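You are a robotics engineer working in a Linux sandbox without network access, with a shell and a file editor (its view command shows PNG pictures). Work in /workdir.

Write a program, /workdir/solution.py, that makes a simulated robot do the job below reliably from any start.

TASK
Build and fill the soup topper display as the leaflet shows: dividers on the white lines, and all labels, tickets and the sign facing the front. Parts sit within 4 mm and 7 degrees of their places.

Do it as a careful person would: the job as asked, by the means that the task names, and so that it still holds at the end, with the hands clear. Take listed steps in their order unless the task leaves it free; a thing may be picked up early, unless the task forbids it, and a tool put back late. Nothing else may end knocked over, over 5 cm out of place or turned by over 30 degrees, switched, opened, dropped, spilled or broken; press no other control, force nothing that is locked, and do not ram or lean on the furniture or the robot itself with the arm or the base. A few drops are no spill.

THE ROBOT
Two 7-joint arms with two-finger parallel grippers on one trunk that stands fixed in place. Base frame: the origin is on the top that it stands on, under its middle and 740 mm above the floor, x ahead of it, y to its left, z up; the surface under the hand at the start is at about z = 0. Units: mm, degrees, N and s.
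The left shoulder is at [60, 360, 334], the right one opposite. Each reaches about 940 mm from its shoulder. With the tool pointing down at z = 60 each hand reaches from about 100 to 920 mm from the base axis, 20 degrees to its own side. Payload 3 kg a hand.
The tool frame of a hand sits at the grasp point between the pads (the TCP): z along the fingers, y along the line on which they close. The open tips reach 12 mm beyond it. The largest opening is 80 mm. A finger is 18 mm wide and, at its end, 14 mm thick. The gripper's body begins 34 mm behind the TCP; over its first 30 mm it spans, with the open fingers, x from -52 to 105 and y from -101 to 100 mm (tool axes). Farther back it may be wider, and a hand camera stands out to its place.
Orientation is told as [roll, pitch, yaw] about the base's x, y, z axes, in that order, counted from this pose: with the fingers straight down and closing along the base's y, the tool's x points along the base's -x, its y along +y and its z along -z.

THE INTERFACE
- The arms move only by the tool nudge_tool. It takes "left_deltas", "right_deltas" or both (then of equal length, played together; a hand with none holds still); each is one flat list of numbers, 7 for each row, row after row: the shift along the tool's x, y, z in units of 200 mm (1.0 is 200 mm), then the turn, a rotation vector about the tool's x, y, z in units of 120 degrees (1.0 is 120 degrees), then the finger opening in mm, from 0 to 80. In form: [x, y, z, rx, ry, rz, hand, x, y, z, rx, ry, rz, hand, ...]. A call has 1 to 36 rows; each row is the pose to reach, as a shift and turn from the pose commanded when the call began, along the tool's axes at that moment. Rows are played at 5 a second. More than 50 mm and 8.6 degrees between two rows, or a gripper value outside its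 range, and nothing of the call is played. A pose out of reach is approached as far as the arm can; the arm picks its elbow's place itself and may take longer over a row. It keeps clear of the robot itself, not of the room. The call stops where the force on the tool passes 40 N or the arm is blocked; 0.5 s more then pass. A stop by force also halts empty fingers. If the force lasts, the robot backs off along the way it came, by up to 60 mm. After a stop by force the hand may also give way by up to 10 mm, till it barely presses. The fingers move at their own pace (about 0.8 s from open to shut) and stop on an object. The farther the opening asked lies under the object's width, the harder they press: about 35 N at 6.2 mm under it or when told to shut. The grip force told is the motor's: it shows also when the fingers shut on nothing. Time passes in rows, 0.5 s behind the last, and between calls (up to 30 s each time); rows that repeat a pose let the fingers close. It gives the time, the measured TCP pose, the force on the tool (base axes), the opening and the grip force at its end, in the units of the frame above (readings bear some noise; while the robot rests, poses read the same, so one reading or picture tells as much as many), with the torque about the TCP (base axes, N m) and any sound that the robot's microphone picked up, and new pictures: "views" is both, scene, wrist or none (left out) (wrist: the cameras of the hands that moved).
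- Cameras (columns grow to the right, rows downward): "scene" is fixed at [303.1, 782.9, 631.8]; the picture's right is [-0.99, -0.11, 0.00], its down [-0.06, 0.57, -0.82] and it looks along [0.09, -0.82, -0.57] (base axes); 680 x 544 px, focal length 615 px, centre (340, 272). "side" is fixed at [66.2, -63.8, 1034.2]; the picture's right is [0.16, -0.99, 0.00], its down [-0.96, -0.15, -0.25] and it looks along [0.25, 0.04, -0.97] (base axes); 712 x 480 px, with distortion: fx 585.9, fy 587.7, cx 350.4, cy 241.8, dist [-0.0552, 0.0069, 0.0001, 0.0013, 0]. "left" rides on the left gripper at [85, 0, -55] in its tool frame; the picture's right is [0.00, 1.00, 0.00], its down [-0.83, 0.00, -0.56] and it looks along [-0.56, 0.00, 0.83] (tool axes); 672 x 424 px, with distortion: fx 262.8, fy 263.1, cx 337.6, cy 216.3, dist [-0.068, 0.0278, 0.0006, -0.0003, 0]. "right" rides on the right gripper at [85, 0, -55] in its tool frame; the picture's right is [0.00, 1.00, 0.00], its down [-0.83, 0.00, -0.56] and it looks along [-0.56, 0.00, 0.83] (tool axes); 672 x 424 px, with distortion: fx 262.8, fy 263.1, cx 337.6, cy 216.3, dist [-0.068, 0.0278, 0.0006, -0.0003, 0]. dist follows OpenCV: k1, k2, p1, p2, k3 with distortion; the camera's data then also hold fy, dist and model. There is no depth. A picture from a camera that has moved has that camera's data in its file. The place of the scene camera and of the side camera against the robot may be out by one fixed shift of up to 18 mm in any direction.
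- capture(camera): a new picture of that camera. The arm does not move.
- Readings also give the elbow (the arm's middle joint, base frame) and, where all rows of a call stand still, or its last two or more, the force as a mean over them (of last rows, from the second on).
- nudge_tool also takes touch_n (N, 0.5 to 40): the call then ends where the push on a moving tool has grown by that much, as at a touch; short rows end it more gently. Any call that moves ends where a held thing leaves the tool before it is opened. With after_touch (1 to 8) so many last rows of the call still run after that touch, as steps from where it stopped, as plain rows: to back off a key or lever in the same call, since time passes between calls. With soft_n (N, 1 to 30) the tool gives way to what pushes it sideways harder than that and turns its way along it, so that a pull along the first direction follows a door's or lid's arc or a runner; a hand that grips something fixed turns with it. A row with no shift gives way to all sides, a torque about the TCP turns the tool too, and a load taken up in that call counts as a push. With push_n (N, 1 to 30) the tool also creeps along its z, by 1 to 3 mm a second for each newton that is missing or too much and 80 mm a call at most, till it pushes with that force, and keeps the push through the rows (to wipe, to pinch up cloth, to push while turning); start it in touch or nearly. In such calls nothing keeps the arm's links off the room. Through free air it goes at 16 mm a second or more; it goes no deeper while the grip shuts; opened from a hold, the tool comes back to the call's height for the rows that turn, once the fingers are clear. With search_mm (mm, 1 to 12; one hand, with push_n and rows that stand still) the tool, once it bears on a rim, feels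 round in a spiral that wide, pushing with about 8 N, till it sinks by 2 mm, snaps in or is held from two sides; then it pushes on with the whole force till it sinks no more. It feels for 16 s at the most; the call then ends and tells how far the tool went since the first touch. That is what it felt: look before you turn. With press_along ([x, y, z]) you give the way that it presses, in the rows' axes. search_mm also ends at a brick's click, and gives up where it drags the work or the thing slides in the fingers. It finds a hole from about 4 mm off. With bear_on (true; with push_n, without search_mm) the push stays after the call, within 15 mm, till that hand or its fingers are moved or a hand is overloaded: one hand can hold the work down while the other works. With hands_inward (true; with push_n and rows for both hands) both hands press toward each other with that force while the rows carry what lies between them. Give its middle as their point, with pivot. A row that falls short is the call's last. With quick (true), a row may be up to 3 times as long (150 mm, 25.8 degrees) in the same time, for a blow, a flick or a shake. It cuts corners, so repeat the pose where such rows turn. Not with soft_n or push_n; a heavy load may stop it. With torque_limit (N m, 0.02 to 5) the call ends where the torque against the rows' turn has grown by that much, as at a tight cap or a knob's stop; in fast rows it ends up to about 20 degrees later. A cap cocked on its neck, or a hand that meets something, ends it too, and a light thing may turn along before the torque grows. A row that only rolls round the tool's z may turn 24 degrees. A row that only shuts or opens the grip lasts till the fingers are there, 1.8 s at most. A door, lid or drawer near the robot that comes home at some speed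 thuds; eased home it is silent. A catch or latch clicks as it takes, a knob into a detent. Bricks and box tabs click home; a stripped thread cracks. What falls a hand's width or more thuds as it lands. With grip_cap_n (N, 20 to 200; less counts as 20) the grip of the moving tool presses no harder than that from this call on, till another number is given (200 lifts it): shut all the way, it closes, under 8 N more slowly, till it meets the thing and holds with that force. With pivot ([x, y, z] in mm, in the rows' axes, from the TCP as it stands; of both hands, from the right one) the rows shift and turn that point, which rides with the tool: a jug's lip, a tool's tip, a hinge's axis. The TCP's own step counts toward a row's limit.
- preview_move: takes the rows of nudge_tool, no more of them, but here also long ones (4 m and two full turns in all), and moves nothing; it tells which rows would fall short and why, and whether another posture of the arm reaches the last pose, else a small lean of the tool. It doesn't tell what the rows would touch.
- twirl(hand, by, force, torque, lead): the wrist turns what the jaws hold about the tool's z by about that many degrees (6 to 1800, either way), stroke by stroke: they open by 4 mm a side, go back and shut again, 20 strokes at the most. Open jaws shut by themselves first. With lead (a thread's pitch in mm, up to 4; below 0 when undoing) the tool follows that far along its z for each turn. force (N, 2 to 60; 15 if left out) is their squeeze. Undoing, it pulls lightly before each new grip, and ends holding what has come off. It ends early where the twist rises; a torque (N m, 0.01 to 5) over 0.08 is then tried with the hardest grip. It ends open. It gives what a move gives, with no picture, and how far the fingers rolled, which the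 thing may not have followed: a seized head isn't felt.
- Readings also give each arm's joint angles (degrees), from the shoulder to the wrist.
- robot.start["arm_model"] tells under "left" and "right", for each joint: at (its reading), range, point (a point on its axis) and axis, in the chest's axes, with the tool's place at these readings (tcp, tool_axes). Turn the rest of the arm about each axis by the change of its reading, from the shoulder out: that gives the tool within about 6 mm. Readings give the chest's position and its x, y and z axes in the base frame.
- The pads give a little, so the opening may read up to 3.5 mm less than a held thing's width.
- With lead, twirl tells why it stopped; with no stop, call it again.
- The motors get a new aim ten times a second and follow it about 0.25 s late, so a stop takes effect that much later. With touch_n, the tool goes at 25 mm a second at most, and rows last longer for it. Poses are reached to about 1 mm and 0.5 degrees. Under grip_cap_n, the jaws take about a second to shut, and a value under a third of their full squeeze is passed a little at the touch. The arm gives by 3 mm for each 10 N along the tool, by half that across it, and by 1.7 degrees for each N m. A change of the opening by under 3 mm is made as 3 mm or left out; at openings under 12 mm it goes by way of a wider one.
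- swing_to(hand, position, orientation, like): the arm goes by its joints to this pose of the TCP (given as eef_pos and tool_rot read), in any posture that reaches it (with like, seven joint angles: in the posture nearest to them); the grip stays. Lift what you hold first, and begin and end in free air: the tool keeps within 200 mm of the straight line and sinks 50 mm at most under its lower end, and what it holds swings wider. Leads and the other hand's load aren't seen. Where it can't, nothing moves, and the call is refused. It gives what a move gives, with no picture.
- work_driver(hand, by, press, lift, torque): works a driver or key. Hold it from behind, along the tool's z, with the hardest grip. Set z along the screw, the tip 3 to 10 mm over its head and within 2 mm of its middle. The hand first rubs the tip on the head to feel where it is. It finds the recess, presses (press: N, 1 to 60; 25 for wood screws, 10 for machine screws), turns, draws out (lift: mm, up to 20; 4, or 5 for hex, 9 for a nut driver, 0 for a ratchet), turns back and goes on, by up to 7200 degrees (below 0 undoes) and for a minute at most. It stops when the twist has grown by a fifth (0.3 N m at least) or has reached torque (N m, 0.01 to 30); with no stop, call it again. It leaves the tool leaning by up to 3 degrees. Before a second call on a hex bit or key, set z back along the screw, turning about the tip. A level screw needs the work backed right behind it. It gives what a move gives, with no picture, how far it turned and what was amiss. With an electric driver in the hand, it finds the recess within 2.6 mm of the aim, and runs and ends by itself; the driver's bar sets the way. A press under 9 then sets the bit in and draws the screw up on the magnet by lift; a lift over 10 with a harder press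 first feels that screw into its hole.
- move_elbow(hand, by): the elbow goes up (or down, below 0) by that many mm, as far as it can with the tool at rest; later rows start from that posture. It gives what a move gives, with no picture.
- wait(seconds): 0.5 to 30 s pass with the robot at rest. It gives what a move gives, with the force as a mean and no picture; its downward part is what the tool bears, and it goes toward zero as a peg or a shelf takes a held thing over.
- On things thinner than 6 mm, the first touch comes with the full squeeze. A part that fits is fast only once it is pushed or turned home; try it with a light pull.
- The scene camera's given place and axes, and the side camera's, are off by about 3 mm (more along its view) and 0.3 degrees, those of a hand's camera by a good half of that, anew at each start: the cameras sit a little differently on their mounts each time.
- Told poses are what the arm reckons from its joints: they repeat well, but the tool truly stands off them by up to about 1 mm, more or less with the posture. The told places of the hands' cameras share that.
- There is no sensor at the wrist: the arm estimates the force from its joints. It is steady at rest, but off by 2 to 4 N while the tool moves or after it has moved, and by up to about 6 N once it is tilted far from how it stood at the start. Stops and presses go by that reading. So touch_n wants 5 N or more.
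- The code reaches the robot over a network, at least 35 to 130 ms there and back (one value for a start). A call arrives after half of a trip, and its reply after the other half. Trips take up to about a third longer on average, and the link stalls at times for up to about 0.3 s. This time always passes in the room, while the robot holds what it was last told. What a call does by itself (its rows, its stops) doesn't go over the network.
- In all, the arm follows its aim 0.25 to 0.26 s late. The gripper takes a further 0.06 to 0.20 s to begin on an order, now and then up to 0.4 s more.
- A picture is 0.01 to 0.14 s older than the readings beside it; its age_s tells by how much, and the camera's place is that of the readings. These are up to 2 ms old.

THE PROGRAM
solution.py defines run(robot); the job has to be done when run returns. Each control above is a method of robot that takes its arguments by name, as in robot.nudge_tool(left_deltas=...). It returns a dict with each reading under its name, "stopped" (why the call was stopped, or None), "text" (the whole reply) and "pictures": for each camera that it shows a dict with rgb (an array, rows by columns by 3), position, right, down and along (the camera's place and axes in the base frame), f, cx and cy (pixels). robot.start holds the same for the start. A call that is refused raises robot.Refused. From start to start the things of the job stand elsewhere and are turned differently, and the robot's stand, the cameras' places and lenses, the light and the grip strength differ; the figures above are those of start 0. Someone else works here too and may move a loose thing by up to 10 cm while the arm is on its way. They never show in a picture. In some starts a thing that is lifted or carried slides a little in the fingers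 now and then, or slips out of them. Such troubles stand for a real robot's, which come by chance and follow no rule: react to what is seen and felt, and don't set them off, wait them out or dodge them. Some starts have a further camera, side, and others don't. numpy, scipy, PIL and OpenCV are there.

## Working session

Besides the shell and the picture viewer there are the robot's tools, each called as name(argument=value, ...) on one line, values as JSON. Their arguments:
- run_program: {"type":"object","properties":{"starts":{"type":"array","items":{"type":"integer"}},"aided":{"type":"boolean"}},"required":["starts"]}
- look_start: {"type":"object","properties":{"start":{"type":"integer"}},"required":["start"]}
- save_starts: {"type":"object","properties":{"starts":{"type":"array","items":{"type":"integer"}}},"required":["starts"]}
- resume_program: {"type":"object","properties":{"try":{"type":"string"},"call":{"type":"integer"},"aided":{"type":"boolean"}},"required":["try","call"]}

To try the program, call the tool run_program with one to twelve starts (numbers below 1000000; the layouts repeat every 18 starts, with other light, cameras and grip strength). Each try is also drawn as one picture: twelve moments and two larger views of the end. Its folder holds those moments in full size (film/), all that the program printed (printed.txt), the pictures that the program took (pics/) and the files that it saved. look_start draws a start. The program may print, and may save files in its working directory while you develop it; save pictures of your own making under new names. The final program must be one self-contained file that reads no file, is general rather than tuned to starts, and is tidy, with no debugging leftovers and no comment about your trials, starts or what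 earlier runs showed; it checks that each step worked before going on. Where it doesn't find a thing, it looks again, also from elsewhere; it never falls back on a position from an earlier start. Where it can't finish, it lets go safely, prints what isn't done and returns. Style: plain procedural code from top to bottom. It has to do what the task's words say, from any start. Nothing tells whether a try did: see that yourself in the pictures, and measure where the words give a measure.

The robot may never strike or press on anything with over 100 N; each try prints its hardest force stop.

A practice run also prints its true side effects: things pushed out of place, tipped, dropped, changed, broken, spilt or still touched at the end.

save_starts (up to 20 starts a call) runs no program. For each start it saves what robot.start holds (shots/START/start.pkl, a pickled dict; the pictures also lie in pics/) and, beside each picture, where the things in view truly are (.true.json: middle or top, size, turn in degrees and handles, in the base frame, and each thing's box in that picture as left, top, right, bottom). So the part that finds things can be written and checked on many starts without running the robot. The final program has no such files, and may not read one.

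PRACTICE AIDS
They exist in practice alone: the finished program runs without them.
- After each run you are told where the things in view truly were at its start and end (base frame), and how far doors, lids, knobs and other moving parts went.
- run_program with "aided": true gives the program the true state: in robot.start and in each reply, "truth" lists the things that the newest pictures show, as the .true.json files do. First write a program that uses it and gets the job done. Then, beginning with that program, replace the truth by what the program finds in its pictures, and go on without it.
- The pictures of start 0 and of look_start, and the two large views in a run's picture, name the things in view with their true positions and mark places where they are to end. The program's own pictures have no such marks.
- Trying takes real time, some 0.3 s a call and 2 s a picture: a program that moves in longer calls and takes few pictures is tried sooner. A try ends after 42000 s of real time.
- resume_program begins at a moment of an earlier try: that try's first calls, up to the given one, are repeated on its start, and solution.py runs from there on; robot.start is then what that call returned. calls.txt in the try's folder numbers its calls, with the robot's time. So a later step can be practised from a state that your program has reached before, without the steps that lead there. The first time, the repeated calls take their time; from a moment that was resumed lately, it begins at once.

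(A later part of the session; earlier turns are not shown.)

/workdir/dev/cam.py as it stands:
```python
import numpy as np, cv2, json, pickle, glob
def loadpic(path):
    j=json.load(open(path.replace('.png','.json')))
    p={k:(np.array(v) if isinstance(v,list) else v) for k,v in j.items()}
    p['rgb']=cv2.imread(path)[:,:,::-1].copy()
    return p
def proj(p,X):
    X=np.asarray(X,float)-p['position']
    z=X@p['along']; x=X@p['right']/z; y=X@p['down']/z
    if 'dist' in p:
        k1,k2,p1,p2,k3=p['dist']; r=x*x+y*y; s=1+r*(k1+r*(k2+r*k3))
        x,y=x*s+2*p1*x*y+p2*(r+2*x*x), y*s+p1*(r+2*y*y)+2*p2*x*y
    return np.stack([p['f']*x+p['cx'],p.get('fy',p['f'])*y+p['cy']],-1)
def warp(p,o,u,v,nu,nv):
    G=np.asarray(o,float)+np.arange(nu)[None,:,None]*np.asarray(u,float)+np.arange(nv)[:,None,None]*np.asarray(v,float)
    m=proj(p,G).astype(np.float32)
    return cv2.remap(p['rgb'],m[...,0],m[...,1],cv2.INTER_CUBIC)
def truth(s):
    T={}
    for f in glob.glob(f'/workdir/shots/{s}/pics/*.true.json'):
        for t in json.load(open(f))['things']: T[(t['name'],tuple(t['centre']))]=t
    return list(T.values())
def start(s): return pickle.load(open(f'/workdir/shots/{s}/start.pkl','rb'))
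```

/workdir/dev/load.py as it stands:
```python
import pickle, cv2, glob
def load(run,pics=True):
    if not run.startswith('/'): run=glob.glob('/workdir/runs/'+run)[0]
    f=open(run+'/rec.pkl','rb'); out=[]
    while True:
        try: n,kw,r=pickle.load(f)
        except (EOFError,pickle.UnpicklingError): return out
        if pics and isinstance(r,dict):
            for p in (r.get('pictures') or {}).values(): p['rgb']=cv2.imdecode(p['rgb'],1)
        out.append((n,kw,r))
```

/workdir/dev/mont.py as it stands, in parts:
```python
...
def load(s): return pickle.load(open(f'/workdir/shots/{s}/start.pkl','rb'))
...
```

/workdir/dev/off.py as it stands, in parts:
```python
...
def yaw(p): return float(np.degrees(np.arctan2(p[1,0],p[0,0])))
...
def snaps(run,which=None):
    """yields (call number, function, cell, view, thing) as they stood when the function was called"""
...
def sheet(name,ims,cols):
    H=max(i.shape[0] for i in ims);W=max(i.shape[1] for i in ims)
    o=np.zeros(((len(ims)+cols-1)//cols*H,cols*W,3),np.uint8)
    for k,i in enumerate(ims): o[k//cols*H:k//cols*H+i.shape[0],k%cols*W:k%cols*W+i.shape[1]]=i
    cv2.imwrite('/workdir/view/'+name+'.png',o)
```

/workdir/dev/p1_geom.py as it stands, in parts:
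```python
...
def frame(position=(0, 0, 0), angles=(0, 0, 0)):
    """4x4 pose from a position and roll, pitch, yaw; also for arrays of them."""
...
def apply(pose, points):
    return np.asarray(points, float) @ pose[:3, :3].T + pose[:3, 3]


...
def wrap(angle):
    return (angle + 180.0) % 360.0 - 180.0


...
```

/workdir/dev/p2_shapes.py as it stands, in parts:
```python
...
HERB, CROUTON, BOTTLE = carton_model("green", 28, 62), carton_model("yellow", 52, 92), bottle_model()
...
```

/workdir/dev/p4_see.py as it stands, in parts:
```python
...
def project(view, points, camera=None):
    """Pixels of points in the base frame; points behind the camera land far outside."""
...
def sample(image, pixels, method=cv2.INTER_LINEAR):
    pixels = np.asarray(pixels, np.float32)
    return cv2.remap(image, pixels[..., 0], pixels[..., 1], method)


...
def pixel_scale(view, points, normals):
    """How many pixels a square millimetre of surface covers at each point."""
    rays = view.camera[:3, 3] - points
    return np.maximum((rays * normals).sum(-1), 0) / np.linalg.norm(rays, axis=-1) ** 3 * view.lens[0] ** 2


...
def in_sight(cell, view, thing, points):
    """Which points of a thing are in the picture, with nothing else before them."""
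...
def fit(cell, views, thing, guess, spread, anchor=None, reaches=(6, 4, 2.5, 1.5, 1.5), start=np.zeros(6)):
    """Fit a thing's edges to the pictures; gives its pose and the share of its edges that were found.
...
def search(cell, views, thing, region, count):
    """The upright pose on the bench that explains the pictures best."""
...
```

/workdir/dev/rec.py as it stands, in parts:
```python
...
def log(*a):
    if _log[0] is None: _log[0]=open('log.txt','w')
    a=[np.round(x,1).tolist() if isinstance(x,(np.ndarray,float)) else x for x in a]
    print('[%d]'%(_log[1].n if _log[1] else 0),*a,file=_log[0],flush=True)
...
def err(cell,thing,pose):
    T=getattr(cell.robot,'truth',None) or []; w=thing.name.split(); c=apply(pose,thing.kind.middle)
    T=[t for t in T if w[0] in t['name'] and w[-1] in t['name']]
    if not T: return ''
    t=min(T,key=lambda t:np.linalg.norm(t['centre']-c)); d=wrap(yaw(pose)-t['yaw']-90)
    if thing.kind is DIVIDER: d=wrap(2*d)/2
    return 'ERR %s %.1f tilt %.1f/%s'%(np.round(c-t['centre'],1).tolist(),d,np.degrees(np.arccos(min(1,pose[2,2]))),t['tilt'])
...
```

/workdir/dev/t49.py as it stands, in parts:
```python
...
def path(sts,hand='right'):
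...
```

```bash
cd /workdir && cat dev/p4_see.py
```

```text
# ---------------------------------------------------------------- seeing

STANDING = (25, 25, 0.8, 0.2, 0.2, 20)  # how far x, y, z and the three angles may be from the guess
BLUR = {"paper": 2.0, "white": 1.2}  # pixels: faint colours are taken from more of them


def grey_of(rgb):
    """The colour that grey has in a picture, which is mostly bench."""
    pixels = rgb[::4, ::4].reshape(-1, 3) + 1.0
    return np.median(pixels / pixels.mean(1, keepdims=True), 0)


def finger_solids(opening):
    """The parts of the hand that its camera sees."""
    inner = opening / 2
    return [box((-x, x), (side * (inner + y0), side * (inner + y1)), zs, step=100)
            for x, y0, y1, zs in ((10, 0, 15, (-9, 12.5)), (11, 3, 22, (-22, -8)), (12, 8, 30, (-40, -20)))
            for side in (1, -1)] + [box((-16, 16), (-100, 100), (-70, -34), step=100)]


def told_camera(picture):
    camera = frame(picture["position"])
    camera[:3, :3] = Rotation.from_matrix(np.c_[picture["right"], picture["down"], picture["along"]]).as_matrix()
    return camera


def make_view(cell, hand, picture):
    told, opening = told_camera(picture), cell.readings[hand + "_grip_width"]
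    grey = cell.grey.setdefault(hand, grey_of(picture["rgb"]))
    return Record(
        hand=hand, rgb=picture["rgb"], gain=np.float32(1 / (grey * np.median(picture["rgb"][::4, ::4]))),
        told=told, camera=told @ cell.correction[hand], tool=told @ np.linalg.inv(cell.mount[hand]),
        lens=(picture["f"], picture.get("fy", picture["f"]), picture["cx"] - 0.5, picture["cy"] - 0.5),
        dist=picture.get("dist", (0,) * 5), opening=opening, fingers=finger_solids(opening), evidence={})


def look(cell, hand):
    return make_view(cell, hand, cell.robot.capture(camera=hand)["pictures"][hand])


def project(view, points, camera=None):
    """Pixels of points in the base frame; points behind the camera land far outside."""
    camera = view.camera if camera is None else camera
    local = (points - camera[:3, 3]) @ camera[:3, :3]
    depth = np.maximum(local[..., 2], 1e-3)
    x, y = np.clip(local[..., 0] / depth, -3, 3), np.clip(local[..., 1] / depth, -3, 3)
    (fx, fy, cx, cy), (k1, k2, p1, p2, k3) = view.lens, view.dist
    r = x * x + y * y
    scale = np.maximum(1 + r * (k1 + r * (k2 + r * k3)), 0.7)
    x, y = x * scale + 2 * p1 * x * y + p2 * (r + 2 * x * x), y * scale + p1 * (r + 2 * y * y) + 2 * p2 * x * y
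    return np.stack([fx * x + cx, fy * y + cy], -1)


def sample(image, pixels, method=cv2.INTER_LINEAR):
    pixels = np.asarray(pixels, np.float32)
    return cv2.remap(image, pixels[..., 0], pixels[..., 1], method)


def evidence(view, kind):
    """For each pixel, from 0 to 1: how much it looks like the colour of that kind of thing."""
    colour = kind.colour
    if (colour, kind.fill) not in view.evidence:
        rgb = cv2.GaussianBlur(view.rgb * view.gain, (0, 0), BLUR.get(colour, 0.8))
        hue, saturation, value = cv2.split(cv2.cvtColor(rgb, cv2.COLOR_RGB2HSV))
        warmth = (rgb[..., 0] - rgb[..., 2]) / (value + 0.01)
        if colour in HUES:
            middle, leeway, least = HUES[colour]
            terms = [(leeway - np.abs(wrap(hue - middle))) / 4, (saturation - least) / 0.1, (value - 0.12) / 0.08]
        elif colour == "paper":
            terms = [(warmth - 0.035) / 0.03, (0.16 - saturation) / 0.05, (value - 0.7) / 0.2]
        elif colour == "white":  # bright, or in shade warmer than the grey around it with its glow from other things
            grey = np.float32(saturation < 0.16)
            glow = cv2.blur(grey * np.maximum(warmth, 0), (121, 121)) / (cv2.blur(grey, (121, 121)) + 0.15)
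            terms = [(warmth - glow - 0.018) / 0.02 + np.maximum(value - 1.35, 0) / 0.2,
                     (0.22 - saturation) / 0.08, (value - 0.4) / 0.2]
        else:
            around = cv2.morphologyEx(value, cv2.MORPH_CLOSE, np.ones((45, 45)))
            terms = [(0.72 - value / (around + 0.01)) / 0.2, (0.85 - value) / 0.2, (0.25 - saturation) / 0.1]
        found = np.uint8(255 * np.prod(np.clip(np.array(terms) + 0.5, 0, 1), 0))
        filled = cv2.getStructuringElement(cv2.MORPH_ELLIPSE, (kind.fill, kind.fill))
        view.evidence[colour, kind.fill] = cv2.morphologyEx(found, cv2.MORPH_CLOSE, filled)
    return view.evidence[colour, kind.fill] / np.float32(255)


def open_area(cell, view, thing, place):
    """1 where the picture can tell about a thing at that place, 0 where something else is in the way."""
    area = np.ones(view.rgb.shape[:2], np.float32)
    area[-24:] = 0
    eye = view.camera[:3, 3]
    covers = [(view.fingers, view.tool)]
    for other in others(cell, thing, cell.base, cell.block):
        nearer = np.linalg.norm(apply(other.pose, other.kind.middle) - eye) < np.linalg.norm(place - eye)
        alike = other.kind.colour == thing.kind.colour or thing.kind is DIVIDER
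        if alike or other.on is thing or (nearer and other is not cell.leaflet):
            covers.append((other.kind.solids, other.pose))
    for solids, pose in covers:
        for solid in solids:
            points = apply(pose, np.r_[solid.corners, solid.edges[:, :3]])
            points = points[(points - eye) @ view.camera[:3, 2] > 5]
            if len(points):
                hull = cv2.convexHull(np.int32(np.round(project(view, points))))
                cv2.fillConvexPoly(area, hull, 0)
                cv2.polylines(area, [hull], True, 0, 3)
    return area


def pixel_scale(view, points, normals):
    """How many pixels a square millimetre of surface covers at each point."""
    rays = view.camera[:3, 3] - points
    return np.maximum((rays * normals).sum(-1), 0) / np.linalg.norm(rays, axis=-1) ** 3 * view.lens[0] ** 2


def coverage(views, images, kind, poses, count=600):
    """For each pose, the sum of the images over the pixels that the thing's colour would cover."""
    spots, turned = kind.spots[:count], poses[:, :3, :3].transpose(0, 2, 1)
    points, normals = spots[:, :3] @ turned + poses[:, None, :3, 3], spots[:, 3:6] @ turned
    total = sum(sample(image, project(view, points)) * pixel_scale(view, points, normals)
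                for view, image in zip(views, images))
    return total @ spots[:, 6] * len(kind.spots) / len(spots)


def votes(cell, views, thing, place):
    """Images that are 1 on the thing's colour, -1 beside it, and 0 where nothing can be told."""
    return [(2 * evidence(view, thing.kind) - 1) * open_area(cell, view, thing, place) for view in views]


def colour_match(cell, views, thing, pose):
    """The share of the thing's pixels that have its colour, and how many pixels can be seen."""
    spots, found, seen = thing.kind.spots, 0.0, 0.0
    points, normals = apply(pose, spots[:, :3]), spots[:, 3:6] @ pose[:3, :3].T
    for view in views:
        pixels, area = project(view, points)[None], open_area(cell, view, thing, apply(pose, thing.kind.middle))
        sizes = spots[:, 6] * pixel_scale(view, points, normals) * sample(area, pixels)[0]
        sizes *= in_sight(cell, view, thing, points)
        found, seen = found + sizes @ sample(evidence(view, thing.kind), pixels)[0], seen + sizes.sum()
    return found / max(seen, 1.0), seen


def climb(views, images, kind, pose, anchor, steps, rounds=3):
    """Shift and turn a pose about the anchor's axes, in ever finer steps, to the best coverage."""
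    moves = grid(*[(0, -step, step) if step else (0,) for step in steps])
    for _ in range(rounds):
        for _ in range(8):
            shifts = frame(moves[:, :3], moves[:, 3:])
            poses = anchor @ shifts @ np.linalg.inv(anchor) @ pose
            scores = coverage(views, images, kind, poses)
            best = int(np.argmax(scores))
            pose, anchor = poses[best], anchor @ shifts[best]
            if best == 0:
                break
        moves = moves / 2
    return scores[best], pose


def best_turn(views, images, kind, pose):
    """The best of all turns of a thing about the vertical, each shifted to where it fits best."""
    for step in (max(8, kind.size.max() / 10), 3):
        centre = frame(apply(pose, kind.middle))
        moves = grid((0, -step, step), (0, -step, step), (0,), (0,), (0,), np.arange(0, 360, 15))
        poses = centre @ frame(moves[:, :3], moves[:, 3:]) @ np.linalg.inv(centre) @ pose
        pose = poses[np.argmax(coverage(views, images, kind, poses))]
        score, pose = climb(views, images, kind, pose, frame(apply(pose, kind.middle)), (step, step, 0, 0, 0, 8), 2)
    return score, pose


def tumble(views, images, kind, pose, rounds):
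    """Shift and turn a pose at random about some of its axes, ever less, to the best coverage."""
    chance, sizes = np.random.default_rng(1), np.array([6.0, 6, 6, 12, 12, 12])
    for _ in range(rounds):
        moves = chance.normal(size=(48, 6)) * sizes * (chance.random((48, 6)) < 0.4) * np.linspace(0, 1.5, 48)[:, None]
        poses = pose @ frame(kind.heart) @ frame(moves[:, :3], moves[:, 3:]) @ frame(-kind.heart)
        scores = coverage(views, images, kind, poses, 200)
        pose, sizes = poses[np.argmax(scores)], sizes * 0.95
    return scores.max(), pose


def likely_places(cell, views, thing, height, region, count, least=0.08):
    """The places in a region (least and most x and y) where at least that share of the pixels has the thing's colour."""
    xs, ys = np.arange(*region[0], 5.0), np.arange(*region[1], 5.0)
    points = grid(xs, ys, (height,)).reshape(len(xs), len(ys), 3)
    found, seen = 0, 0
    for view in views:
        area, pixels = open_area(cell, view, thing, view.camera[:3, 3]), project(view, points)
        found = found + sample(evidence(view, thing.kind) * area, pixels)
        seen = seen + sample(area, pixels)
    share = cv2.GaussianBlur(np.float32(found / (seen + 0.5)), (0, 0), np.median(thing.kind.size) / 20)
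    peaks = np.argwhere((share >= cv2.dilate(share, np.ones((7, 7)))) & (share > least))
    return [points[i, j] for i, j in sorted(peaks, key=lambda p: -share[p[0], p[1]])[:count]]


def hidden(eye, points, solids, pose, grow):
    """Which points lie behind one of the solids, as seen from the eye."""
    eye, rays = (eye - pose[:3, 3]) @ pose[:3, :3], (points - eye) @ pose[:3, :3]
    covered = np.zeros(len(points), bool)
    for solid in solids:
        normals = solid.planes[:, :3]
        rate = rays @ normals.T
        rate[np.abs(rate) < 1e-9] = 1e-9
        reach = (solid.planes[:, 3] + grow - normals @ eye) / rate
        covered |= np.where(rate < 0, reach, 0).max(1) < np.minimum(np.where(rate > 0, reach, 1).min(1), 1)
    return covered


def in_sight(cell, view, thing, points):
    """Which points of a thing are in the picture, with nothing else before them."""
    height, width = view.rgb.shape[:2]
    pixels = project(view, points)
    keep = (pixels > 6).all(1) & (pixels < (width - 6, height - 8)).all(1)
    covers = [(view.fingers, view.tool, 0.5)] + [(other.kind.solids, other.pose, 1.2) for other in others(cell, thing)]
    for solids, place, grow in covers:
        keep[keep] = ~hidden(view.camera[:3, 3], points[keep], solids, place, grow)
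    return keep


def print_misfit(cell, views, thing, pose):
    """By how much the ink on a thing's front and back differs from the ink that this pose would show.

    Ink is what differs from the margins of its row."""
    (x0, x1, y0, y1, z0, z1), error, total = thing.kind.bounds[0], 0.0, 50.0
    across, up = np.meshgrid(np.linspace(-0.42, 0.42, 22), np.linspace(0.04, 0.96, 40))
    for side, patches in zip((-1, 1), thing.kind.prints):
        points = apply(pose, np.dstack([np.full(up.shape, side * x1), across * (y1 - y0), z0 + up * (z1 - z0)]))
        wanted = np.zeros(up.shape)
        for half, low, high, density in patches:
            wanted[(np.abs(across) < half) & (up > low) & (up < high)] = density
        for view in views:
            ray = view.camera[:3, 3] - points.mean((0, 1))
            facing = side * pose[:3, 0] @ unit(ray)
            rows = in_sight(cell, view, thing, points.reshape(-1, 3)).reshape(up.shape).all(1)
            if facing > 0.25 and rows.sum() > 4:
                colours = sample(view.rgb * view.gain, project(view, points[rows]))
                plain = np.median(colours[:, np.abs(across[0]) > 0.33], 1, keepdims=True)
                ink = np.clip(1.5 * np.abs(colours - plain).sum(2) / (plain.sum(2) + 0.3), 0, 1)
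                weight = (facing * 200 / np.linalg.norm(ray)) ** 2
                error += weight * np.sum((ink - wanted[rows]) ** 2 - (ink - ink.mean()) ** 2)
                total += weight * ink.size
    return error / total


def outline(cell, view, thing, pose):
    """The edge points of a thing that the view can show, each with its lit side to the left.

    Of a held thing, which is close to the camera, the creases between its faces count too."""
    edges, eye = thing.kind.edges.copy(), view.camera[:3, 3]
    points = apply(pose, edges[:, :3])
    rays = unit(eye - points) @ pose[:3, :3]
    first = ((edges[:, 6:9] * rays).sum(1) > 0.02) & (edges[:, 12] > 0)
    second = ((edges[:, 9:12] * rays).sum(1) > 0.02) & (edges[:, 13] > 0)
    crease = first & second & ((edges[:, 6:9] * edges[:, 9:12]).sum(1) < 0.5) & (thing.hand == view.hand)
    upper = edges[:, 9:12] @ pose[2, :3] > edges[:, 6:9] @ pose[2, :3]
    edges[np.where(crease, upper, second), 3:6] *= -1
    keep = (first != second) | crease
    keep[keep] = ~hidden(eye, points[keep], thing.kind.solids, pose, -0.5)
    keep[keep] = in_sight(cell, view, thing, points[keep])
    return edges[keep]


def edge_normals(view, edges, pose):
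    points = apply(pose, edges[:, :3])
    pixels = project(view, points)
    along = unit(project(view, points + 0.1 * edges[:, 3:6] @ pose[:3, :3].T) - pixels)
    return pixels, along, np.c_[-along[:, 1], along[:, 0]]


def edge_slopes(view, edges, pose, offsets):
    """How steeply the tint falls off at each offset, in steps of half a pixel, across each edge point."""
    pixels, along, normal = edge_normals(view, edges, pose)
    lines = pixels[:, None] + normal[:, None] * offsets[None, :, None]
    image = view.rgb * view.gain
    profile = sum(sample(image, lines + k * along[:, None], cv2.INTER_CUBIC) for k in (-1, 0, 1)) / 3
    return pixels, normal, -2 * gaussian_filter1d((profile * edges[:, None, 14:17]).sum(-1), 1.2, axis=1, order=1)


def edge_weights(slope):
    """From 0 to 1: how much of an edge a slope is; one that is darker on its lit side counts half."""
    return np.clip(slope / 0.1, 0, 1) + np.clip(-slope / 0.2, 0, 0.5)


def find_edges(view, edges, pose, reach, either=False):
    """Search across each edge point; gives the pixels found, the normals there and their weights.

    With either, edges that are darker on their lit side are found too."""
    offsets = np.arange(-reach - 2.5, reach + 2.51, 0.5)
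    pixels, normal, slope = edge_slopes(view, edges, pose, offsets)
    size = np.maximum(slope, -0.5 * slope) if either else slope
    peaks = np.where(size >= maximum_filter1d(size, 3, axis=1), size, 0)
    best = (peaks * np.exp(-0.5 * (offsets / reach) ** 2))[:, 4:-4].argmax(1) + 4
    rows = np.arange(len(edges))
    before, peak, after = size[rows, best - 1], peaks[rows, best], size[rows, best + 1]
    offset = offsets[best] + np.clip(0.25 * (before - after) / np.minimum(before - 2 * peak + after, -1e-6), -0.3, 0.3)
    return pixels + normal * offset[:, None], normal, np.where(peak > 0.025, edge_weights(slope[rows, best]), 0)


def fit(cell, views, thing, guess, spread, anchor=None, reaches=(6, 4, 2.5, 1.5, 1.5), start=np.zeros(6)):
    """Fit a thing's edges to the pictures; gives its pose and the share of its edges that were found.

    spread tells how far it may be from the guess, along and about the axes of the anchor.
    A seventh unknown is by how many pixels blur makes the lit faces swell."""
    anchor = frame(guess[:3, 3]) if anchor is None else anchor
    local = np.linalg.inv(anchor) @ guess
    state, prior, support = np.r_[start, 0.0], 1 / np.square([*spread, 0.5]), 0.0
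    for k, reach in enumerate(reaches):
        trials = state[:6] + np.r_[np.zeros((1, 6)), 0.01 * np.eye(6)]
        trials = anchor @ frame(trials[:, :3], trials[:, 3:]) @ local
        if k % 2 == 0:
            outlines = [(view, outline(cell, view, thing, trials[0])) for view in views]
            outlines = [(view, edges) for view, edges in outlines if len(edges)]
        if sum(len(edges) for _, edges in outlines) < 6:
            return guess, 0.0
        errors, weights = [], []
        for view, edges in outlines:
            pixels, normal, weight = find_edges(view, edges, trials[0], reach, thing.hand == view.hand)
            errors.append([((project(view, apply(trial, edges[:, :3])) - pixels) * normal).sum(1) for trial in trials])
            weights.append(weight)
        errors, weights = np.hstack(errors), np.concatenate(weights)
        slopes = np.c_[(errors[1:] - errors[0]).T / 0.01, np.ones(len(weights))]
        errors, step = errors[0] + state[6], np.zeros(7)
        for scale in (reach, reach / 2, reach / 4, reach / 4):
            trust = weights / (1 + ((errors + slopes @ step) / scale) ** 2) / 0.5 ** 2
            step = -np.linalg.solve(slopes.T * trust @ slopes + np.diag(prior), slopes.T * trust @ errors + prior * state)
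        state += step
        worth = np.concatenate([edges[:, 17] for _, edges in outlines])
        support = (worth * np.minimum(1.2 * weights, 1)) @ (np.abs(errors + slopes @ step) < 1) / worth.sum()
    fit.swell = state[6]  #dev
    return anchor @ frame(state[:3], state[3:6]) @ local, support


def edge_scores(view, edges, guess, anchor, moves):
    """For shifts and turns about the anchor's axes: how well each edge point then meets an edge of the picture."""
    offsets = np.arange(-70, 70.1, 0.5)
    pixels, normal, slope = edge_slopes(view, edges, guess, offsets)
    strength = gaussian_filter1d(edge_weights(slope), 2.5, axis=1)
    poses = anchor @ frame(moves[:, :3], moves[:, 3:]) @ np.linalg.inv(anchor) @ guess
    moved = project(view, edges[:, :3] @ poses[:, :3, :3].transpose(0, 2, 1) + poses[:, None, :3, 3])
    index = np.clip(np.round(2 * (((moved - pixels) * normal).sum(-1) - offsets[0])), 0, len(offsets) - 1)
    return strength[np.arange(len(edges)), index.astype(int)]


def best_shifts(cell, view, thing, guess, axes):
    """The few of a grid of shifts and turns at which a thing's edges meet the picture's best."""
    edges, moves, best = outline(cell, view, thing, guess), grid(*axes), []
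    if len(edges) < 6:
        return moves[:1]
    scores = edge_scores(view, edges, guess, guess, moves) @ edges[:, 17]
    for _ in range(3):
        best.append(moves[np.argmax(scores)])
        scores[np.linalg.norm(moves - best[-1], axis=1) < 3] = 0
    return best


def search(cell, views, thing, region, count):
    """The upright pose on the bench that explains the pictures best."""
    best = (0.0, None)
    height = np.average(thing.kind.spots[:, 2], weights=thing.kind.spots[:, 6])
    for place in likely_places(cell, views, thing, height, region, count):
        images, pose = votes(cell, views, thing, place), frame((*place[:2], 0))
        if thing.kind is LEAFLET:
            found = climb(views, images, thing.kind, pose, frame(place), (30, 30, 0, 0, 0, 6), 4)
        else:
            found = best_turn(views, images, thing.kind, pose)
        best = max(best, found, key=lambda pair: pair[0])
    return best[1]


def same_place(kind, first, second):
    """Whether a thing's coloured part takes up about the same room in two poses."""
    first, second = [apply(pose, kind.solids[0].corners) for pose in (first, second)]
    return cKDTree(first).query(second)[0].max() < 8


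def search_all_ways(cell, views, thing, region, guesses):
    """The few poses, standing, lying or leaning, in which a thing covers its colour in the pictures best."""
    kind, starts = thing.kind, list(guesses)
    turns = np.tile(np.eye(4), (500, 1, 1))
    turns[:, :3, :3] = Rotation.random(500, 2).as_matrix()
    turns = turns @ frame(-kind.heart)
    for height in (5, 20, 35, 55, 80, 110):
        for place in likely_places(cell, views, thing, height, region, 2, 0.025):
            poses = frame(place) @ turns
            scores = coverage(views, votes(cell, views, thing, place), kind, poses, 100)
            starts += list(poses[np.argsort(-scores)[:2]])
    for rounds, count in ((8, 10), (30, 5)):
        found = [tumble(views, votes(cell, views, thing, apply(pose, kind.heart)), kind, pose, rounds)
                 for pose in starts]
        starts = []
        for score, pose in sorted(found, key=lambda pair: -pair[0]):
            if score > 0 and len(starts) < count and not any(same_place(kind, pose, other) for other in starts):
                starts.append(pose)
    return starts
```

```bash
cd /workdir && cat dev/p6_find.py
```

```text
# ---------------------------------------------------------------- finding the things

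SURVEY = {"left": [(430, 280, 400, 0, 30, 0), (420, 190, 380, 0, 10, -90)],
          "right": [(430, -280, 400, 0, 30, 0), (420, -200, 380, 0, 15, 90), (490, -220, 355, 0, 10, 160)]}
SECOND_SURVEY = {"left": [(480, 200, 420, 0, 20, -140), (430, 120, 420, 0, 35, -30)],
                 "right": [(430, -120, 420, 0, 35, 30), (430, -300, 400, 0, 20, -70)]}


def bench(cell):
    """Least and most x and y of the bench that the base stands on."""
    x, y = cell.bench_middle
    return (max(x + FRONT_EDGE, 0), x + BACK_WALL), (y + RIGHT_WALL, y + LEFT_EDGE)


def around(cell, point, reach):
    return [(max(low, middle - reach), min(high, middle + reach)) for middle, (low, high) in zip(point, bench(cell))]


def first_look(cell, stations):
    """Pictures from high above, taken before anything is known of the bench."""
    views = []
    for hand in SIDE:
        for station in stations[hand]:
            if move(cell, hand, [np.array(station, float)]):
                views.append(look(cell, hand))
        move(cell, hand, [np.array([450, 340 * SIDE[hand], 420, 0, 0, 0], float)])
        calibrate(cell, hand, [view for view in views if view.hand == hand])
    return views


def calibrate(cell, hand, views):
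    """Find how the hand's camera truly sits, from where its pictures show the finger pads."""
    found = []
    for view in views:
        pads = new_thing("pads", Record(edges=pad_edges(view.opening), solids=[]))
        bare = Record(**{**vars(view), "fingers": [], "camera": view.told})
        pose, support = fit(cell, [bare], pads, view.tool, (3, 3, 4, 0.01, 0.01, 0.3), view.told, (14, 7, 3, 2, 1.5))
        change = np.linalg.inv(view.told) @ view.tool @ np.linalg.inv(pose) @ view.told
        log("  pads", hand, np.round(vec(change), 2).tolist(), "%.2f" % support)  #dev
        if support > 0.4:
            found.append(np.r_[change[:3, 3], Rotation.from_matrix(change[:3, :3]).as_rotvec(degrees=True)])
    if found:
        cell.correction[hand] = frame(*np.median(found, 0).reshape(2, 3))
    for view in views:
        view.camera = view.told @ cell.correction[hand]


def fit_base(cell, views, guess, spread=STANDING):
    pose, support = fit(cell, views, cell.base, guess, spread, reaches=(3, 2, 1.5))
    if support < 0.55:
        known, cell.base.pose = cell.base.pose, None
        rough = fit(cell, views, new_thing("plate", PLATE), guess, STANDING, reaches=(14, 9, 5, 3))[0]
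        cell.base.pose = known
        return max((pose, support), fit(cell, views, cell.base, rough, spread, reaches=(3, 2, 1.5)),
                   key=lambda pair: pair[1])
    return pose, support


def find_base(cell, views):
    plate = new_thing("plate", PLATE)
    rough = search(cell, views, plate, ((120, 700), (-400, 400)), count=3)
    if rough is None or colour_match(cell, views, plate, rough)[0] < 0.6:
        return None
    turns = [rough @ frame(angles=(0, 0, turn)) for turn in (0, 90, 180, 270)]
    return level(max((fit_base(cell, views, turn) for turn in turns), key=lambda pair: pair[1])[0])


def find_block(cell, views):
    rough = search(cell, views, cell.block, bench(cell), count=2)
    if rough is None or colour_match(cell, views, cell.block, rough)[0] < 0.6:
        return None
    pose = level(fit(cell, views, cell.block, rough, STANDING, reaches=(10, 6, 4, 2.5, 2))[0])
    ways = pose @ FLIPS[:2]
    if cell.block.last_pose is not None:
        return min(ways, key=lambda way: gap(way, cell.block.last_pose)[1])
    sign = new_thing("sign", SIGN)
    return max(ways, key=lambda way: colour_match(cell, views, sign, way @ STAND)[0])


def find_leaflet(cell, views):
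    rough = search(cell, views, cell.leaflet, bench(cell), count=3)
    if rough is None or colour_match(cell, views, cell.leaflet, rough)[0] < 0.6:
        return None
    return level(fit(cell, views, cell.leaflet, rough, STANDING, reaches=(20, 14, 8, 4, 3))[0])


def find_furniture(cell, views):
    """Look in the pictures for the base, the leaflet and the block; True if none is lost any more."""
    for thing, finder in ((cell.base, find_base), (cell.leaflet, find_leaflet), (cell.block, find_block)):
        if thing.pose is None:
            pose = finder(cell, views)
            if pose is None:
                return False
            put(cell, thing, pose)
            log("  found", thing.name, pose[:3, 3], yaw(pose))  #dev
        if cell.bench_middle is None:
            cell.bench_middle = cell.base.pose[:2, 3].copy()
    return True


def stock_block(cell, views):
    """Note the parts that stand in the block's holders; the tickets are told by their colours."""
    parts = [(new_thing("divider", DIVIDER), place) for place in RAILS] + [(new_thing("sign", SIGN), STAND)]
    tickets = [new_thing(colour + " ticket", kind) for colour, kind in TICKETS.items()]
    matches = [[colour_match(cell, views, ticket, cell.block.pose @ holder)[0] for holder in HOLDERS]
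               for ticket in tickets]
    parts += [(tickets[i], HOLDERS[j]) for i, j in zip(*linear_sum_assignment(matches, maximize=True))]
    log("  tickets", np.round(matches, 2).tolist())  #dev
    for thing, place in parts:
        thing.on, thing.place = cell.block, place
        put(cell, thing, cell.block.pose @ place)
        cell.things.append(thing)


def find_standing(cell, views, thing):
    """Look in the pictures for a product that stands somewhere on the bench."""
    pose = search(cell, views, thing, bench(cell), count=3)
    match, seen = (0, 0) if pose is None else colour_match(cell, views, thing, pose)
    if match > 0.65 and seen > 80:
        thing.views = list(views)
        put(cell, thing, level(fit(cell, views, thing, pose, STANDING, reaches=(3, 2, 2))[0]))
        log("  found", thing.name, pose[:3, 3], yaw(pose), "match %.2f" % match, int(seen), err(cell, thing, thing.pose))  #dev


def take_stock(cell):
    """Find everything at the start; False if the base, the leaflet or the block is not to be seen."""
    views = []
    for stations in (SURVEY, SECOND_SURVEY):
        views += first_look(cell, stations)
        if find_furniture(cell, views):
            if not any(thing.on is cell.block for thing in cell.things):
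                stock_block(cell, views)
            for thing in cell.things:
                if thing.pose is None:
                    find_standing(cell, views, thing)
            if all(thing.pose is not None for thing in cell.things):
                break
    return cell.block.pose is not None


def view_from(cell, target, bearing):
    """A close picture of a point by the working hand, which looks along the bearing; or None."""
    hand = cell.working
    for pitch, nearest in ((-12, 250), (10, 250), (35, 290)):
        turned = frame(angles=(0, pitch, bearing)) @ DOWN
        camera = turned @ cell.mount[hand]
        distance = max(nearest, (safe_height(cell) + camera[2, 3] - target[2]) / -camera[2, 2])
        tool = frame(target - apply(camera, (0, 0, distance))) @ turned
        if strain(cell, hand, tool) < np.inf and hand_room(cell, obstacles(cell), hand, tool, 80).min() > 10:
            with suppress(NoWay):
                travel(cell, hand, station_of(cell, hand, tool))
                return look(cell, hand)
    return None


def look_around(cell, target, bearings, count):
    """Pictures of a point from the first few bearings that can be reached, by either hand."""
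    views = {}
    for hand in (cell.working, OTHER[cell.working]):
        for bearing in bearings:
            if len(views) < count and bearing not in views:
                take_over(cell, hand)
                view = view_from(cell, target, bearing)
                if view is not None:
                    views[bearing] = view
    return list(views.values())


def survey(cell):
    """Pictures of the whole bench."""
    views = []
    for hand in SIDE:
        take_over(cell, hand)
        for station in SURVEY[hand] + SECOND_SURVEY[hand]:
            with suppress(NoWay):
                travel(cell, hand, station)
                views.append(look(cell, hand))
    return views


def sunk(cell, thing, pose):
    """How deep a thing at that pose would be in the bench or in other things."""
    cloud = apply(pose, thing.kind.cloud)
    depths = [box_distance(apply(np.linalg.inv(other.pose), cloud), other.kind.bounds).min()
              for other in others(cell, thing, cell.leaflet) if other.kind.colour]
    return max(0, -cloud[:, 2].min(), -min(depths, default=0))


def find_anyhow(cell, views, thing, region):
    """The pose, standing, lying or leaning, that explains the pictures best; or None."""
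    kind, heart, scene, found = thing.kind, frame(thing.kind.heart), obstacles(cell, thing), []
    guesses = [pose for pose in [*map(seat_pose, fixed_seats(cell, thing)), thing.last_pose]
               if pose is not None and colour_match(cell, views, thing, pose)[0] > 0.4]
    for rough in search_all_ways(cell, views, thing, region, guesses):
        guesses += flips_of(kind, rough)
    for guess in guesses:
        pose, support = fit(cell, views, thing, guess, (6, 6, 6, 8, 8, 8), guess @ heart, (8, 5, 3, 2, 1.5, 1.5))
        match, seen = colour_match(cell, views, thing, pose)
        score = support + match * min(1, seen / 300) - 4 * print_misfit(cell, views, thing, pose) + 0.02 * pose[2, 2]
        score -= 0.08 * max(0, sunk(cell, thing, pose) - 3) + 0.03 * max(0, load_room(scene, kind, pose) - 5)
        log("    might be", apply(pose, kind.middle), "up", pose[2, :3], "support %.2f match %.2f %d print %.3f sunk %d score %.2f" % (support, match, seen, print_misfit(cell, views, thing, pose), sunk(cell, thing, pose), score), err(cell, thing, pose))  #dev
        if score > 0.9 and support > 0.35:
            found.append(Record(pose=pose, cost=-score - 0.3 * np.log(match * seen + 1)))
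    if found and kind in TICKETS.values():  # which end is up shows only in the lettering
        return min(flips_of(kind, best_first(found)[0].pose),
                   key=lambda way: print_misfit(cell, views, thing, way) - 2e-5 * way[2, 2])
    return best_first(found)[0].pose if found else None


def find_nearby(cell, thing, target):
    """Look for a lost part or product from close by; True if it is found."""
    for _ in range(3):
        views = look_around(cell, np.r_[target[:2], thing.kind.size.max() / 3], (0, 100, -100, 180, 50, -50, 140, -140), 4)
        if not views:
            return False
        for carrier in (cell.base, cell.block):
            if np.linalg.norm((carrier.pose[:3, 3] - target)[:2]) < 180:
                locate_carrier(cell, views, carrier)
        pose = find_anyhow(cell, views, thing, around(cell, target, 190))
        if pose is None:
            check_around(cell, views)
            return False
        target, looked_at = apply(pose, thing.kind.heart), target
        if np.linalg.norm((target - looked_at)[:2]) < 60:
            break
    if thing.kind is DIVIDER:  # it looks the same every way round
        pose = min(flips_of(DIVIDER, pose), key=lambda way: (not is_upright(way), sum(gap(way, thing.last_pose))))
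    put(cell, thing, settled(thing.kind, pose))
    thing.views = views
    check_around(cell, views, thing)
    for carrier in (cell.base, cell.block):
        place = np.linalg.inv(carrier.pose) @ straightened(pose)
        if is_upright(pose) and place[2, 3] > 5 and (np.abs(place[:2, 3]) < carrier.kind.size[:2] / 2).all():
            thing.on, thing.place = carrier, place
    log("  refound", thing.name, apply(pose, thing.kind.middle), "up", pose[2, :3], thing.on and thing.on.name, err(cell, thing, pose))  #dev
    return True


def places_to_look(cell, thing):
    """Where a lost thing may be: first where it was, then wherever its colour shows on the whole bench."""
    if thing.last_pose is not None:
        yield apply(thing.last_pose, thing.kind.heart)
    places = []
    for rough in search_all_ways(cell, survey(cell), thing, bench(cell), []):
        place = apply(rough, thing.kind.heart)
        if all(np.linalg.norm(place - other) > 80 for other in places):
            places.append(place)
            yield place


def find_lost(cell):
    """Find again whatever is lost."""
    lost = [thing for thing in cell.things if thing.pose is None]
    if lost:
        draw_up(cell)
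    if any(not thing.kind.grips for thing in lost) and not find_furniture(cell, survey(cell)):
        raise Setback("the base or the block is not to be seen")
    for thing in lost:
        if thing.pose is None and not any(find_nearby(cell, thing, place) for place in places_to_look(cell, thing)):
            raise Setback("the " + thing.name + " is not to be seen")
    if any(thing.pose is None for thing in cell.things):
        raise Setback("more things have moved")


def check_around(cell, views, *but):
    """Notice products on the bench that are no longer where they were; True if all are."""
    moved = []
    for thing in others(cell, *but):
        if is_product(thing) and thing.on is None and thing.hand is None:
            match, seen = colour_match(cell, views, thing, thing.pose)
            if match < 0.5 and seen > 300:
                log("  not there any more:", thing.name, thing.pose[:3, 3], round(match, 2), int(seen))  #dev
                moved.append(thing)
    for thing in moved:
        lose(thing)
    return not moved


def fit_in_seat(cell, views, thing):
    """Fit a thing that stands on the base or the block; it may be off along its slot, and lean across it."""
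    guess, spread = thing.on.pose @ thing.place, (0.7, 1.5, 0.7, 0.5, 3, 1.5)
    if thing.kind is DIVIDER:
        spread = (10, 0.7, 0.7, 2.5, 1, 0.7)
    elif is_product(thing):
        spread = (4, 3, 0.7, 0.7, 0.7, 10)
    found = [fit(cell, views, thing, guess, spread, guess, (8, 5, 3, 2, 1.5))]
    if found[0][1] < 0.75:
        axes = [np.linspace(-2.5, 2.5, 15) * size if size > 1 else [0] for size in spread]
        found += [fit(cell, views, thing, guess, spread, guess, (3, 2, 1.5), start)
                  for view in views for start in best_shifts(cell, view, thing, guess, axes)]
    if found[0][1] < 0.85 and thing.kind is DIVIDER:  # one end may rest on a tooth
        for tilted in guess @ frame((0, 0, 8.2), [(0, 9.2, 0), (0, -9.2, 0)]):
            found.append(fit(cell, views, thing, tilted, (4, 1.5, 1.5, 2.5, 2, 1.5), tilted, (8, 5, 3, 2, 1.5)))
    return max(found, key=lambda pair: pair[1] - 0.005 * sum(gap(pair[0], guess)))


def locate_carrier(cell, views, carrier):
    """Measure the base or the block, which may have been pushed; gives its pose."""
    guess = level(carrier.pose)
    if carrier is cell.base:
        pose, support = fit_base(cell, views, guess, (10, 10, 0.5, 0.1, 0.1, 5))
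    else:
        pose, support = fit(cell, views, carrier, guess, (10, 10, 0.3, 0.03, 0.03, 5))
    log("   ", carrier.name, pose[:3, 3], round(yaw(pose), 2), "support", "%.2f swell %.2f" % (support, fit.swell))  #dev
    if support < 0.4:
        carrier.pose = None
        raise Setback("the " + carrier.name + " is not where it was")
    put(cell, carrier, pose)
    return pose


def locate(cell, views, thing):
    """Measure a thing from close by. If it has a carrier, that has been measured in the same pictures."""
    if thing.on is not None:
        pose, support = fit_in_seat(cell, views, thing)
        if not is_upright(pose):
            thing.on, thing.place = None, None
    elif is_upright(thing.pose) and is_product(thing):
        if colour_match(cell, views, thing, thing.pose)[0] < 0.5:
            thing.views = []
        thing.views = thing.views[-8:] + views
        images = votes(cell, thing.views, thing, apply(thing.pose, thing.kind.middle))
        guess = best_turn(thing.views, images, thing.kind, level(thing.pose))[1]
        pose, support = fit(cell, views, thing, guess, (25, 25, 0.05, 0.03, 0.03, 20))
    elif colour_match(cell, views, thing, thing.pose)[1] < 150:  # it shows too little of its colour to be measured
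        return
    else:
        pose, support = fit(cell, views, thing, thing.pose, (3, 3, 0.5, 1, 1, 3), frame(apply(thing.pose, thing.kind.heart)))
        pose = settled(thing.kind, pose)
    match, seen = colour_match(cell, views, thing, pose)
    log("   ", thing.name, pose[:3, 3], yaw(pose), "support %.2f match %.2f %d" % (support, match, seen), err(cell, thing, pose))  #dev
    if support < 0.4 or (is_product(thing) and match < 0.4 and seen > 300):
        lose(thing)
        raise Setback("the " + thing.name + " is not where it was")
    put(cell, thing, pose)


def look_at(cell, hand, thing):
    """Take a picture from where the hand is, and measure a thing in it; False if something else has moved."""
    view = look(cell, hand)
    unchanged = check_around(cell, [view], thing)
    if thing.on is not None:
        locate_carrier(cell, [view], thing.on)
    locate(cell, [view], thing)
    return unchanged


def missing_edges(cell, views, thing):
    """How many of the edge points that a thing should show are not where they are expected."""
    support = fit(cell, views, thing, thing.pose, (0.3,) * 6, thing.pose, (1.5, 1.5))[1]
    return (1 - support) * sum(len(outline(cell, view, thing, thing.pose)) for view in views)


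def inspect(cell):
    """Measure all that stands on the base, from its front right and its front left."""
    views = look_around(cell, apply(cell.base.pose, (0, 0, 45)), (40, -40, 20, -20, 65, -65), 2)
    poses = [locate_carrier(cell, [view], cell.base) for view in views]
    check_around(cell, views)
    for view, pose in zip(views, poses):
        view.camera = cell.base.pose @ np.linalg.inv(pose) @ view.camera
    for thing in others(cell):
        if thing.on is cell.base and missing_edges(cell, views, thing) > 12:
            locate(cell, views, thing)


def likeliest_slide(cell, views, thing):
    """The shift and turn of a held thing between the fingers that explains the pictures best; None if next to none.

    The edges that run from finger to finger tell most, and a slide is most likely straight down."""
    moves = grid(np.arange(-8, 9), [0], np.arange(-10, 19), [0], np.arange(-14, 15), [0])
    still, up = (np.abs(moves) <= 1).all(1), views[0].tool[2, :3]
    down = np.maximum(-moves[:, :3] @ up, 0)
    aside = np.linalg.norm(moves[:, :3] + np.outer(down, up), axis=1)
    scores = -(0.22 + 0.012 * down + 0.12 * aside + 0.03 * np.abs(moves[:, 4])) * ~still
    for view in views:
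        edges = outline(cell, view, thing, view.tool @ thing.in_tool)
        ends = np.abs(edges[:, 3:6] @ thing.in_tool[1, :3]) > 0.7
        if ends.any():
            places = apply(thing.in_tool, edges[ends, :3])[:, ::2]
            weights = np.full(len(edges), 1.5 / max(1, np.sum(~ends)))
            weights[ends] = 1 / (cdist(places, places) < 3).sum(1)
            scores += edge_scores(view, edges, view.tool @ thing.in_tool, view.tool, moves) @ weights / len(views)
    best = np.argmax(scores)
    log("    held", thing.name, len(views), err(cell, thing, view.tool @ thing.in_tool), *[] if still[best] else ["SLID", moves[best, ::2]])  #dev
    return None if still[best] else frame(moves[best, :3], moves[best, 3:])


def locate_load(cell, view, thing):
    """Measure how a thing sits in the fingers; gives by how many degrees it has tilted in them.

    If it seems to have slid, a second picture shows it against another background."""
    if thing.kind is BOTTLE:
        pose = view.tool @ thing.in_tool
        change = np.linalg.inv(pose) @ fit(cell, [view], thing, pose, (0.5, 0.5, 0.5, 0.3, 0.3, 12), pose, (4, 3, 2, 1.5))[0]
        thing.in_tool = thing.in_tool @ frame(angles=(0, 0, heading(change)))
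    hand, slide = thing.hand, likeliest_slide(cell, [view], thing)
    here = tool_now(cell, hand)
    for aside in (18, -18) if slide is not None else ():
        there = raised(here @ frame((0, aside, 0)), 10)
        scene, opening, load = surroundings(cell, hand)
        if room_at(cell, scene, hand, station_of(cell, hand, there), opening, load) > 5:
            go(cell, hand, there, step=10)
            slide = likeliest_slide(cell, [view, look(cell, hand)], thing)
            go(cell, hand, here, step=10)
            break
    slide = np.eye(4) if slide is None else slide
    thing.in_tool = slide @ thing.in_tool
    put(cell, thing, tool_now(cell, hand) @ thing.in_tool)
    return gap(slide, np.eye(4))[1]
```

```bash
cd /workdir && cat > dev/t64.py <<'E'
import glob,re,numpy as np
for f in sorted(glob.glob('/workdir/runs/0[12]*/log.txt')):
    cur=None; rows=[]
    for l in open(f):
        m=re.search(r'try chili bottle (\w+) (\[.*?\]) (\[.*?\])',l)
        if m: cur=[eval(m.group(2)),eval(m.group(3)),[]]; rows.append(cur); continue
        if 'try ' in l: cur=None
        m=re.search(r'(held )?chili bottle .*ERR \[.*?\] (\S+) tilt',l)
        if m and cur and 'might' not in l: cur[2].append(('h' if m.group(1) else '')+'%d'%round(float(m.group(2))))
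    for a,b,e in rows:
        if any(x[0]=='h' for x in e) and abs(a[2]-108)<12 and (abs(a[4])>5 or max(abs(int(x.strip('h'))) for x in e)>3): print(f.split('/')[3],'pitch',round(a[4]),'yaw',round(b[5]),' '.join(e))
E
python3 dev/t64.py
```

```text
012_start12 pitch 0 yaw 60 -2 h-1 h-1 -7
012_start12 pitch 0 yaw 60 2 h4 h7 -1
012_start7 pitch 0 yaw 60 -2 h-1 h-2 4
012_start9 pitch 40 yaw -40 -11 h-11 h-9 -11
015_start0 pitch 0 yaw -60 3 h1 h1 4 6 4
015_start12 pitch 0 yaw 60 -3 h-3 h-3 -7 1
015_start12 pitch 10 yaw 59 -2 h-2 3 1 2
017_start6 pitch 10 yaw -40 2 h3 3
017_start6 pitch 0 yaw -60 3 h4 3 0
018_start2 pitch 0 yaw 60 -2 h-1 h-1 -8 -1
018_start2 pitch 30 yaw -40 9 h12 10 12 2
021_start15 pitch 0 yaw -60 2 h1 h1 4 2 0
022_start19 pitch 0 yaw 60 -2 h-3 h-3 -9 1 2
022_start19 pitch 10 yaw 40 4 h-3 h-2 0 1 2
022_start22 pitch 0 yaw 40 -3 h-4 h-4 -2
022_start23 pitch 0 yaw 60 -3 h-2 h-3 -9 1 2
022_start23 pitch 10 yaw -60 3 h5 h5 3 0 3
022_start24 pitch 0 yaw 60 -2 h-3 h-3 -1 -5 3
022_start24 pitch -10 yaw -40 2 h-1 h-1 3 -1 2
023_start26 pitch -20 yaw 40 -2 h-3 h-3 1 0 2
023_start26 pitch -20 yaw 40 1 h-2 h-2 -4 1 2 0 2
023_start27 pitch 20 yaw -40 3 h2 h2 3 3 2
023_start29 pitch 0 yaw 60 -2 h-2 -7 1
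023_start29 pitch 10 yaw 40 -2 h-2 -3 3 2
023_start30 pitch 0 yaw 61 -2 h-4 h-3 -4 2 0
023_start31 pitch 0 yaw 80 -3 h-2 h-2 5 1
023_start31 pitch 30 yaw -40 -4 h1 h1 4 2 1
025_start20 pitch 0 yaw 60 -2 h0 h0 -6 0
025_start20 pitch 40 yaw -40 18 h36 h20 h5 h5 4 1 0
025_start21 pitch 20 yaw -40 2 h0 h-1 -1 2 0
025_start34 pitch 0 yaw 60 -1 h-1 -5 0
025_start34 pitch -10 yaw -40 2 h0 h-1 1 0 0
026_start25 pitch 30 yaw -40 2 h0 h0 0 0 1
026_start33 pitch -20 yaw -85 2 h-2 h-1 2
026_start33 pitch 20 yaw 40 -2 h0 h0 0 4 1
026_start34 pitch 0 yaw 60 -2 h-3 h-2 h0 h-1 -4 -1
026_start34 pitch -10 yaw -40 1 h0 h0 0 0 1
026_start47 pitch 0 yaw 60 -1 h-1 -7 -1
026_start47 pitch 0 yaw 60 -1 h-1 -4 1 0
027_start39 pitch 0 yaw 60 -2 h0 h-1 -7 1
028_start22 pitch 30 yaw -40 -11 h-28 h-34 h-31 h-32 -41 -33 1
028_start23 pitch 0 yaw 40 0 h1 h1 4 -1 2
028_start36 pitch 30 yaw -40 -15 h-21 h-35 h-44 h-45 -48 -45 -1
028_start38 pitch 0 yaw 60 -2 h-1 h-1 -6 -1
```

```bash
cd /workdir/dev && cat > t65.py <<'E'
# collects bottle measurements of recorded runs
import off; from off import *
import glob,pickle,os
out=pickle.load(open('/workdir/dev/bottles.pkl','rb')) if os.path.exists('/workdir/dev/bottles.pkl') else {}
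for d in sorted(glob.glob('/workdir/runs/0[1-9]*/rec.pkl')):
    run=d.split('/')[3]
    if run in out: continue
    ns=[]
    try:
        for n,f,cell,v,t in snaps(run):
            if t.kind is BOTTLE and f!='find_anyhow' and err(cell,t,t.pose): ns.append(n)
    except Exception as e: print(run,repr(e)[:60])
    out[run]=ns; print(run,len(ns))
pickle.dump(out,open('/workdir/dev/bottles.pkl','wb'))
E
python3 t65.py | grep -v " 0$"
```

```text
012_start12 12
012_start7 12
012_start9 8
016_start6 5
022_start19 20
022_start23 22
023_start28 13
025_start54 13
026_start47 11
```

```bash
cd /workdir/dev && cat > t66.py <<'E'
import off; from off import *
import pickle
B=pickle.load(open('/workdir/dev/bottles.pkl','rb')); strips=[]
for run in sys.argv[1:]:
    for n,f,cell,v,t in snaps(run):
        if n not in B[run] or t.kind is not BOTTLE or f=='find_anyhow': continue
        pose=v.tool@t.in_tool if f=='locate_load' else t.pose
        T=min([x for x in cell.robot.truth if 'chili' in x['name']],key=lambda x:np.linalg.norm(x['centre']-apply(pose,t.kind.middle)))
        pose=pose@frame(angles=(0,0,wrap(T['yaw']+90-yaw(pose))))
        for view in cell.views:
            p=fit(cell,[view],t,pose,(3,3,.5,.3,.3,.01),pose)[0]
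            th=np.radians(np.arange(0,360,1.)); z=np.arange(75,5,-1.); o=np.c_[np.cos(th),np.sin(th),0*th]
            P=apply(p,20*o[None]+z[:,None,None]*np.array([0,0,1])); N=np.broadcast_to(o@p[:3,:3].T,P.shape)
            c=sample(view.rgb*view.gain,project(view,P)); w=pixel_scale(view,P,N)*in_sight(cell,view,t,P.reshape(-1,3)).reshape(P.shape[:2])
            im=np.uint8(np.clip(c[...,::-1]*125*np.where(w>0,1,.25)[...,None],0,255)).copy()
            for a in (180-66.3,180+66.3): im[:6,int(round(a))]=im[-6:,int(round(a))]=(255,255,0)
            cv2.putText(im,'%s %d %s'%(run[9:],n,f[7:]),(2,12),0,.4,(0,255,255)); strips.append(im)
sheet('a',strips[:60],4)
E
python3 t66.py 012_start9 022_start19 026_start47 025_start54
```

```text
(no output)
```

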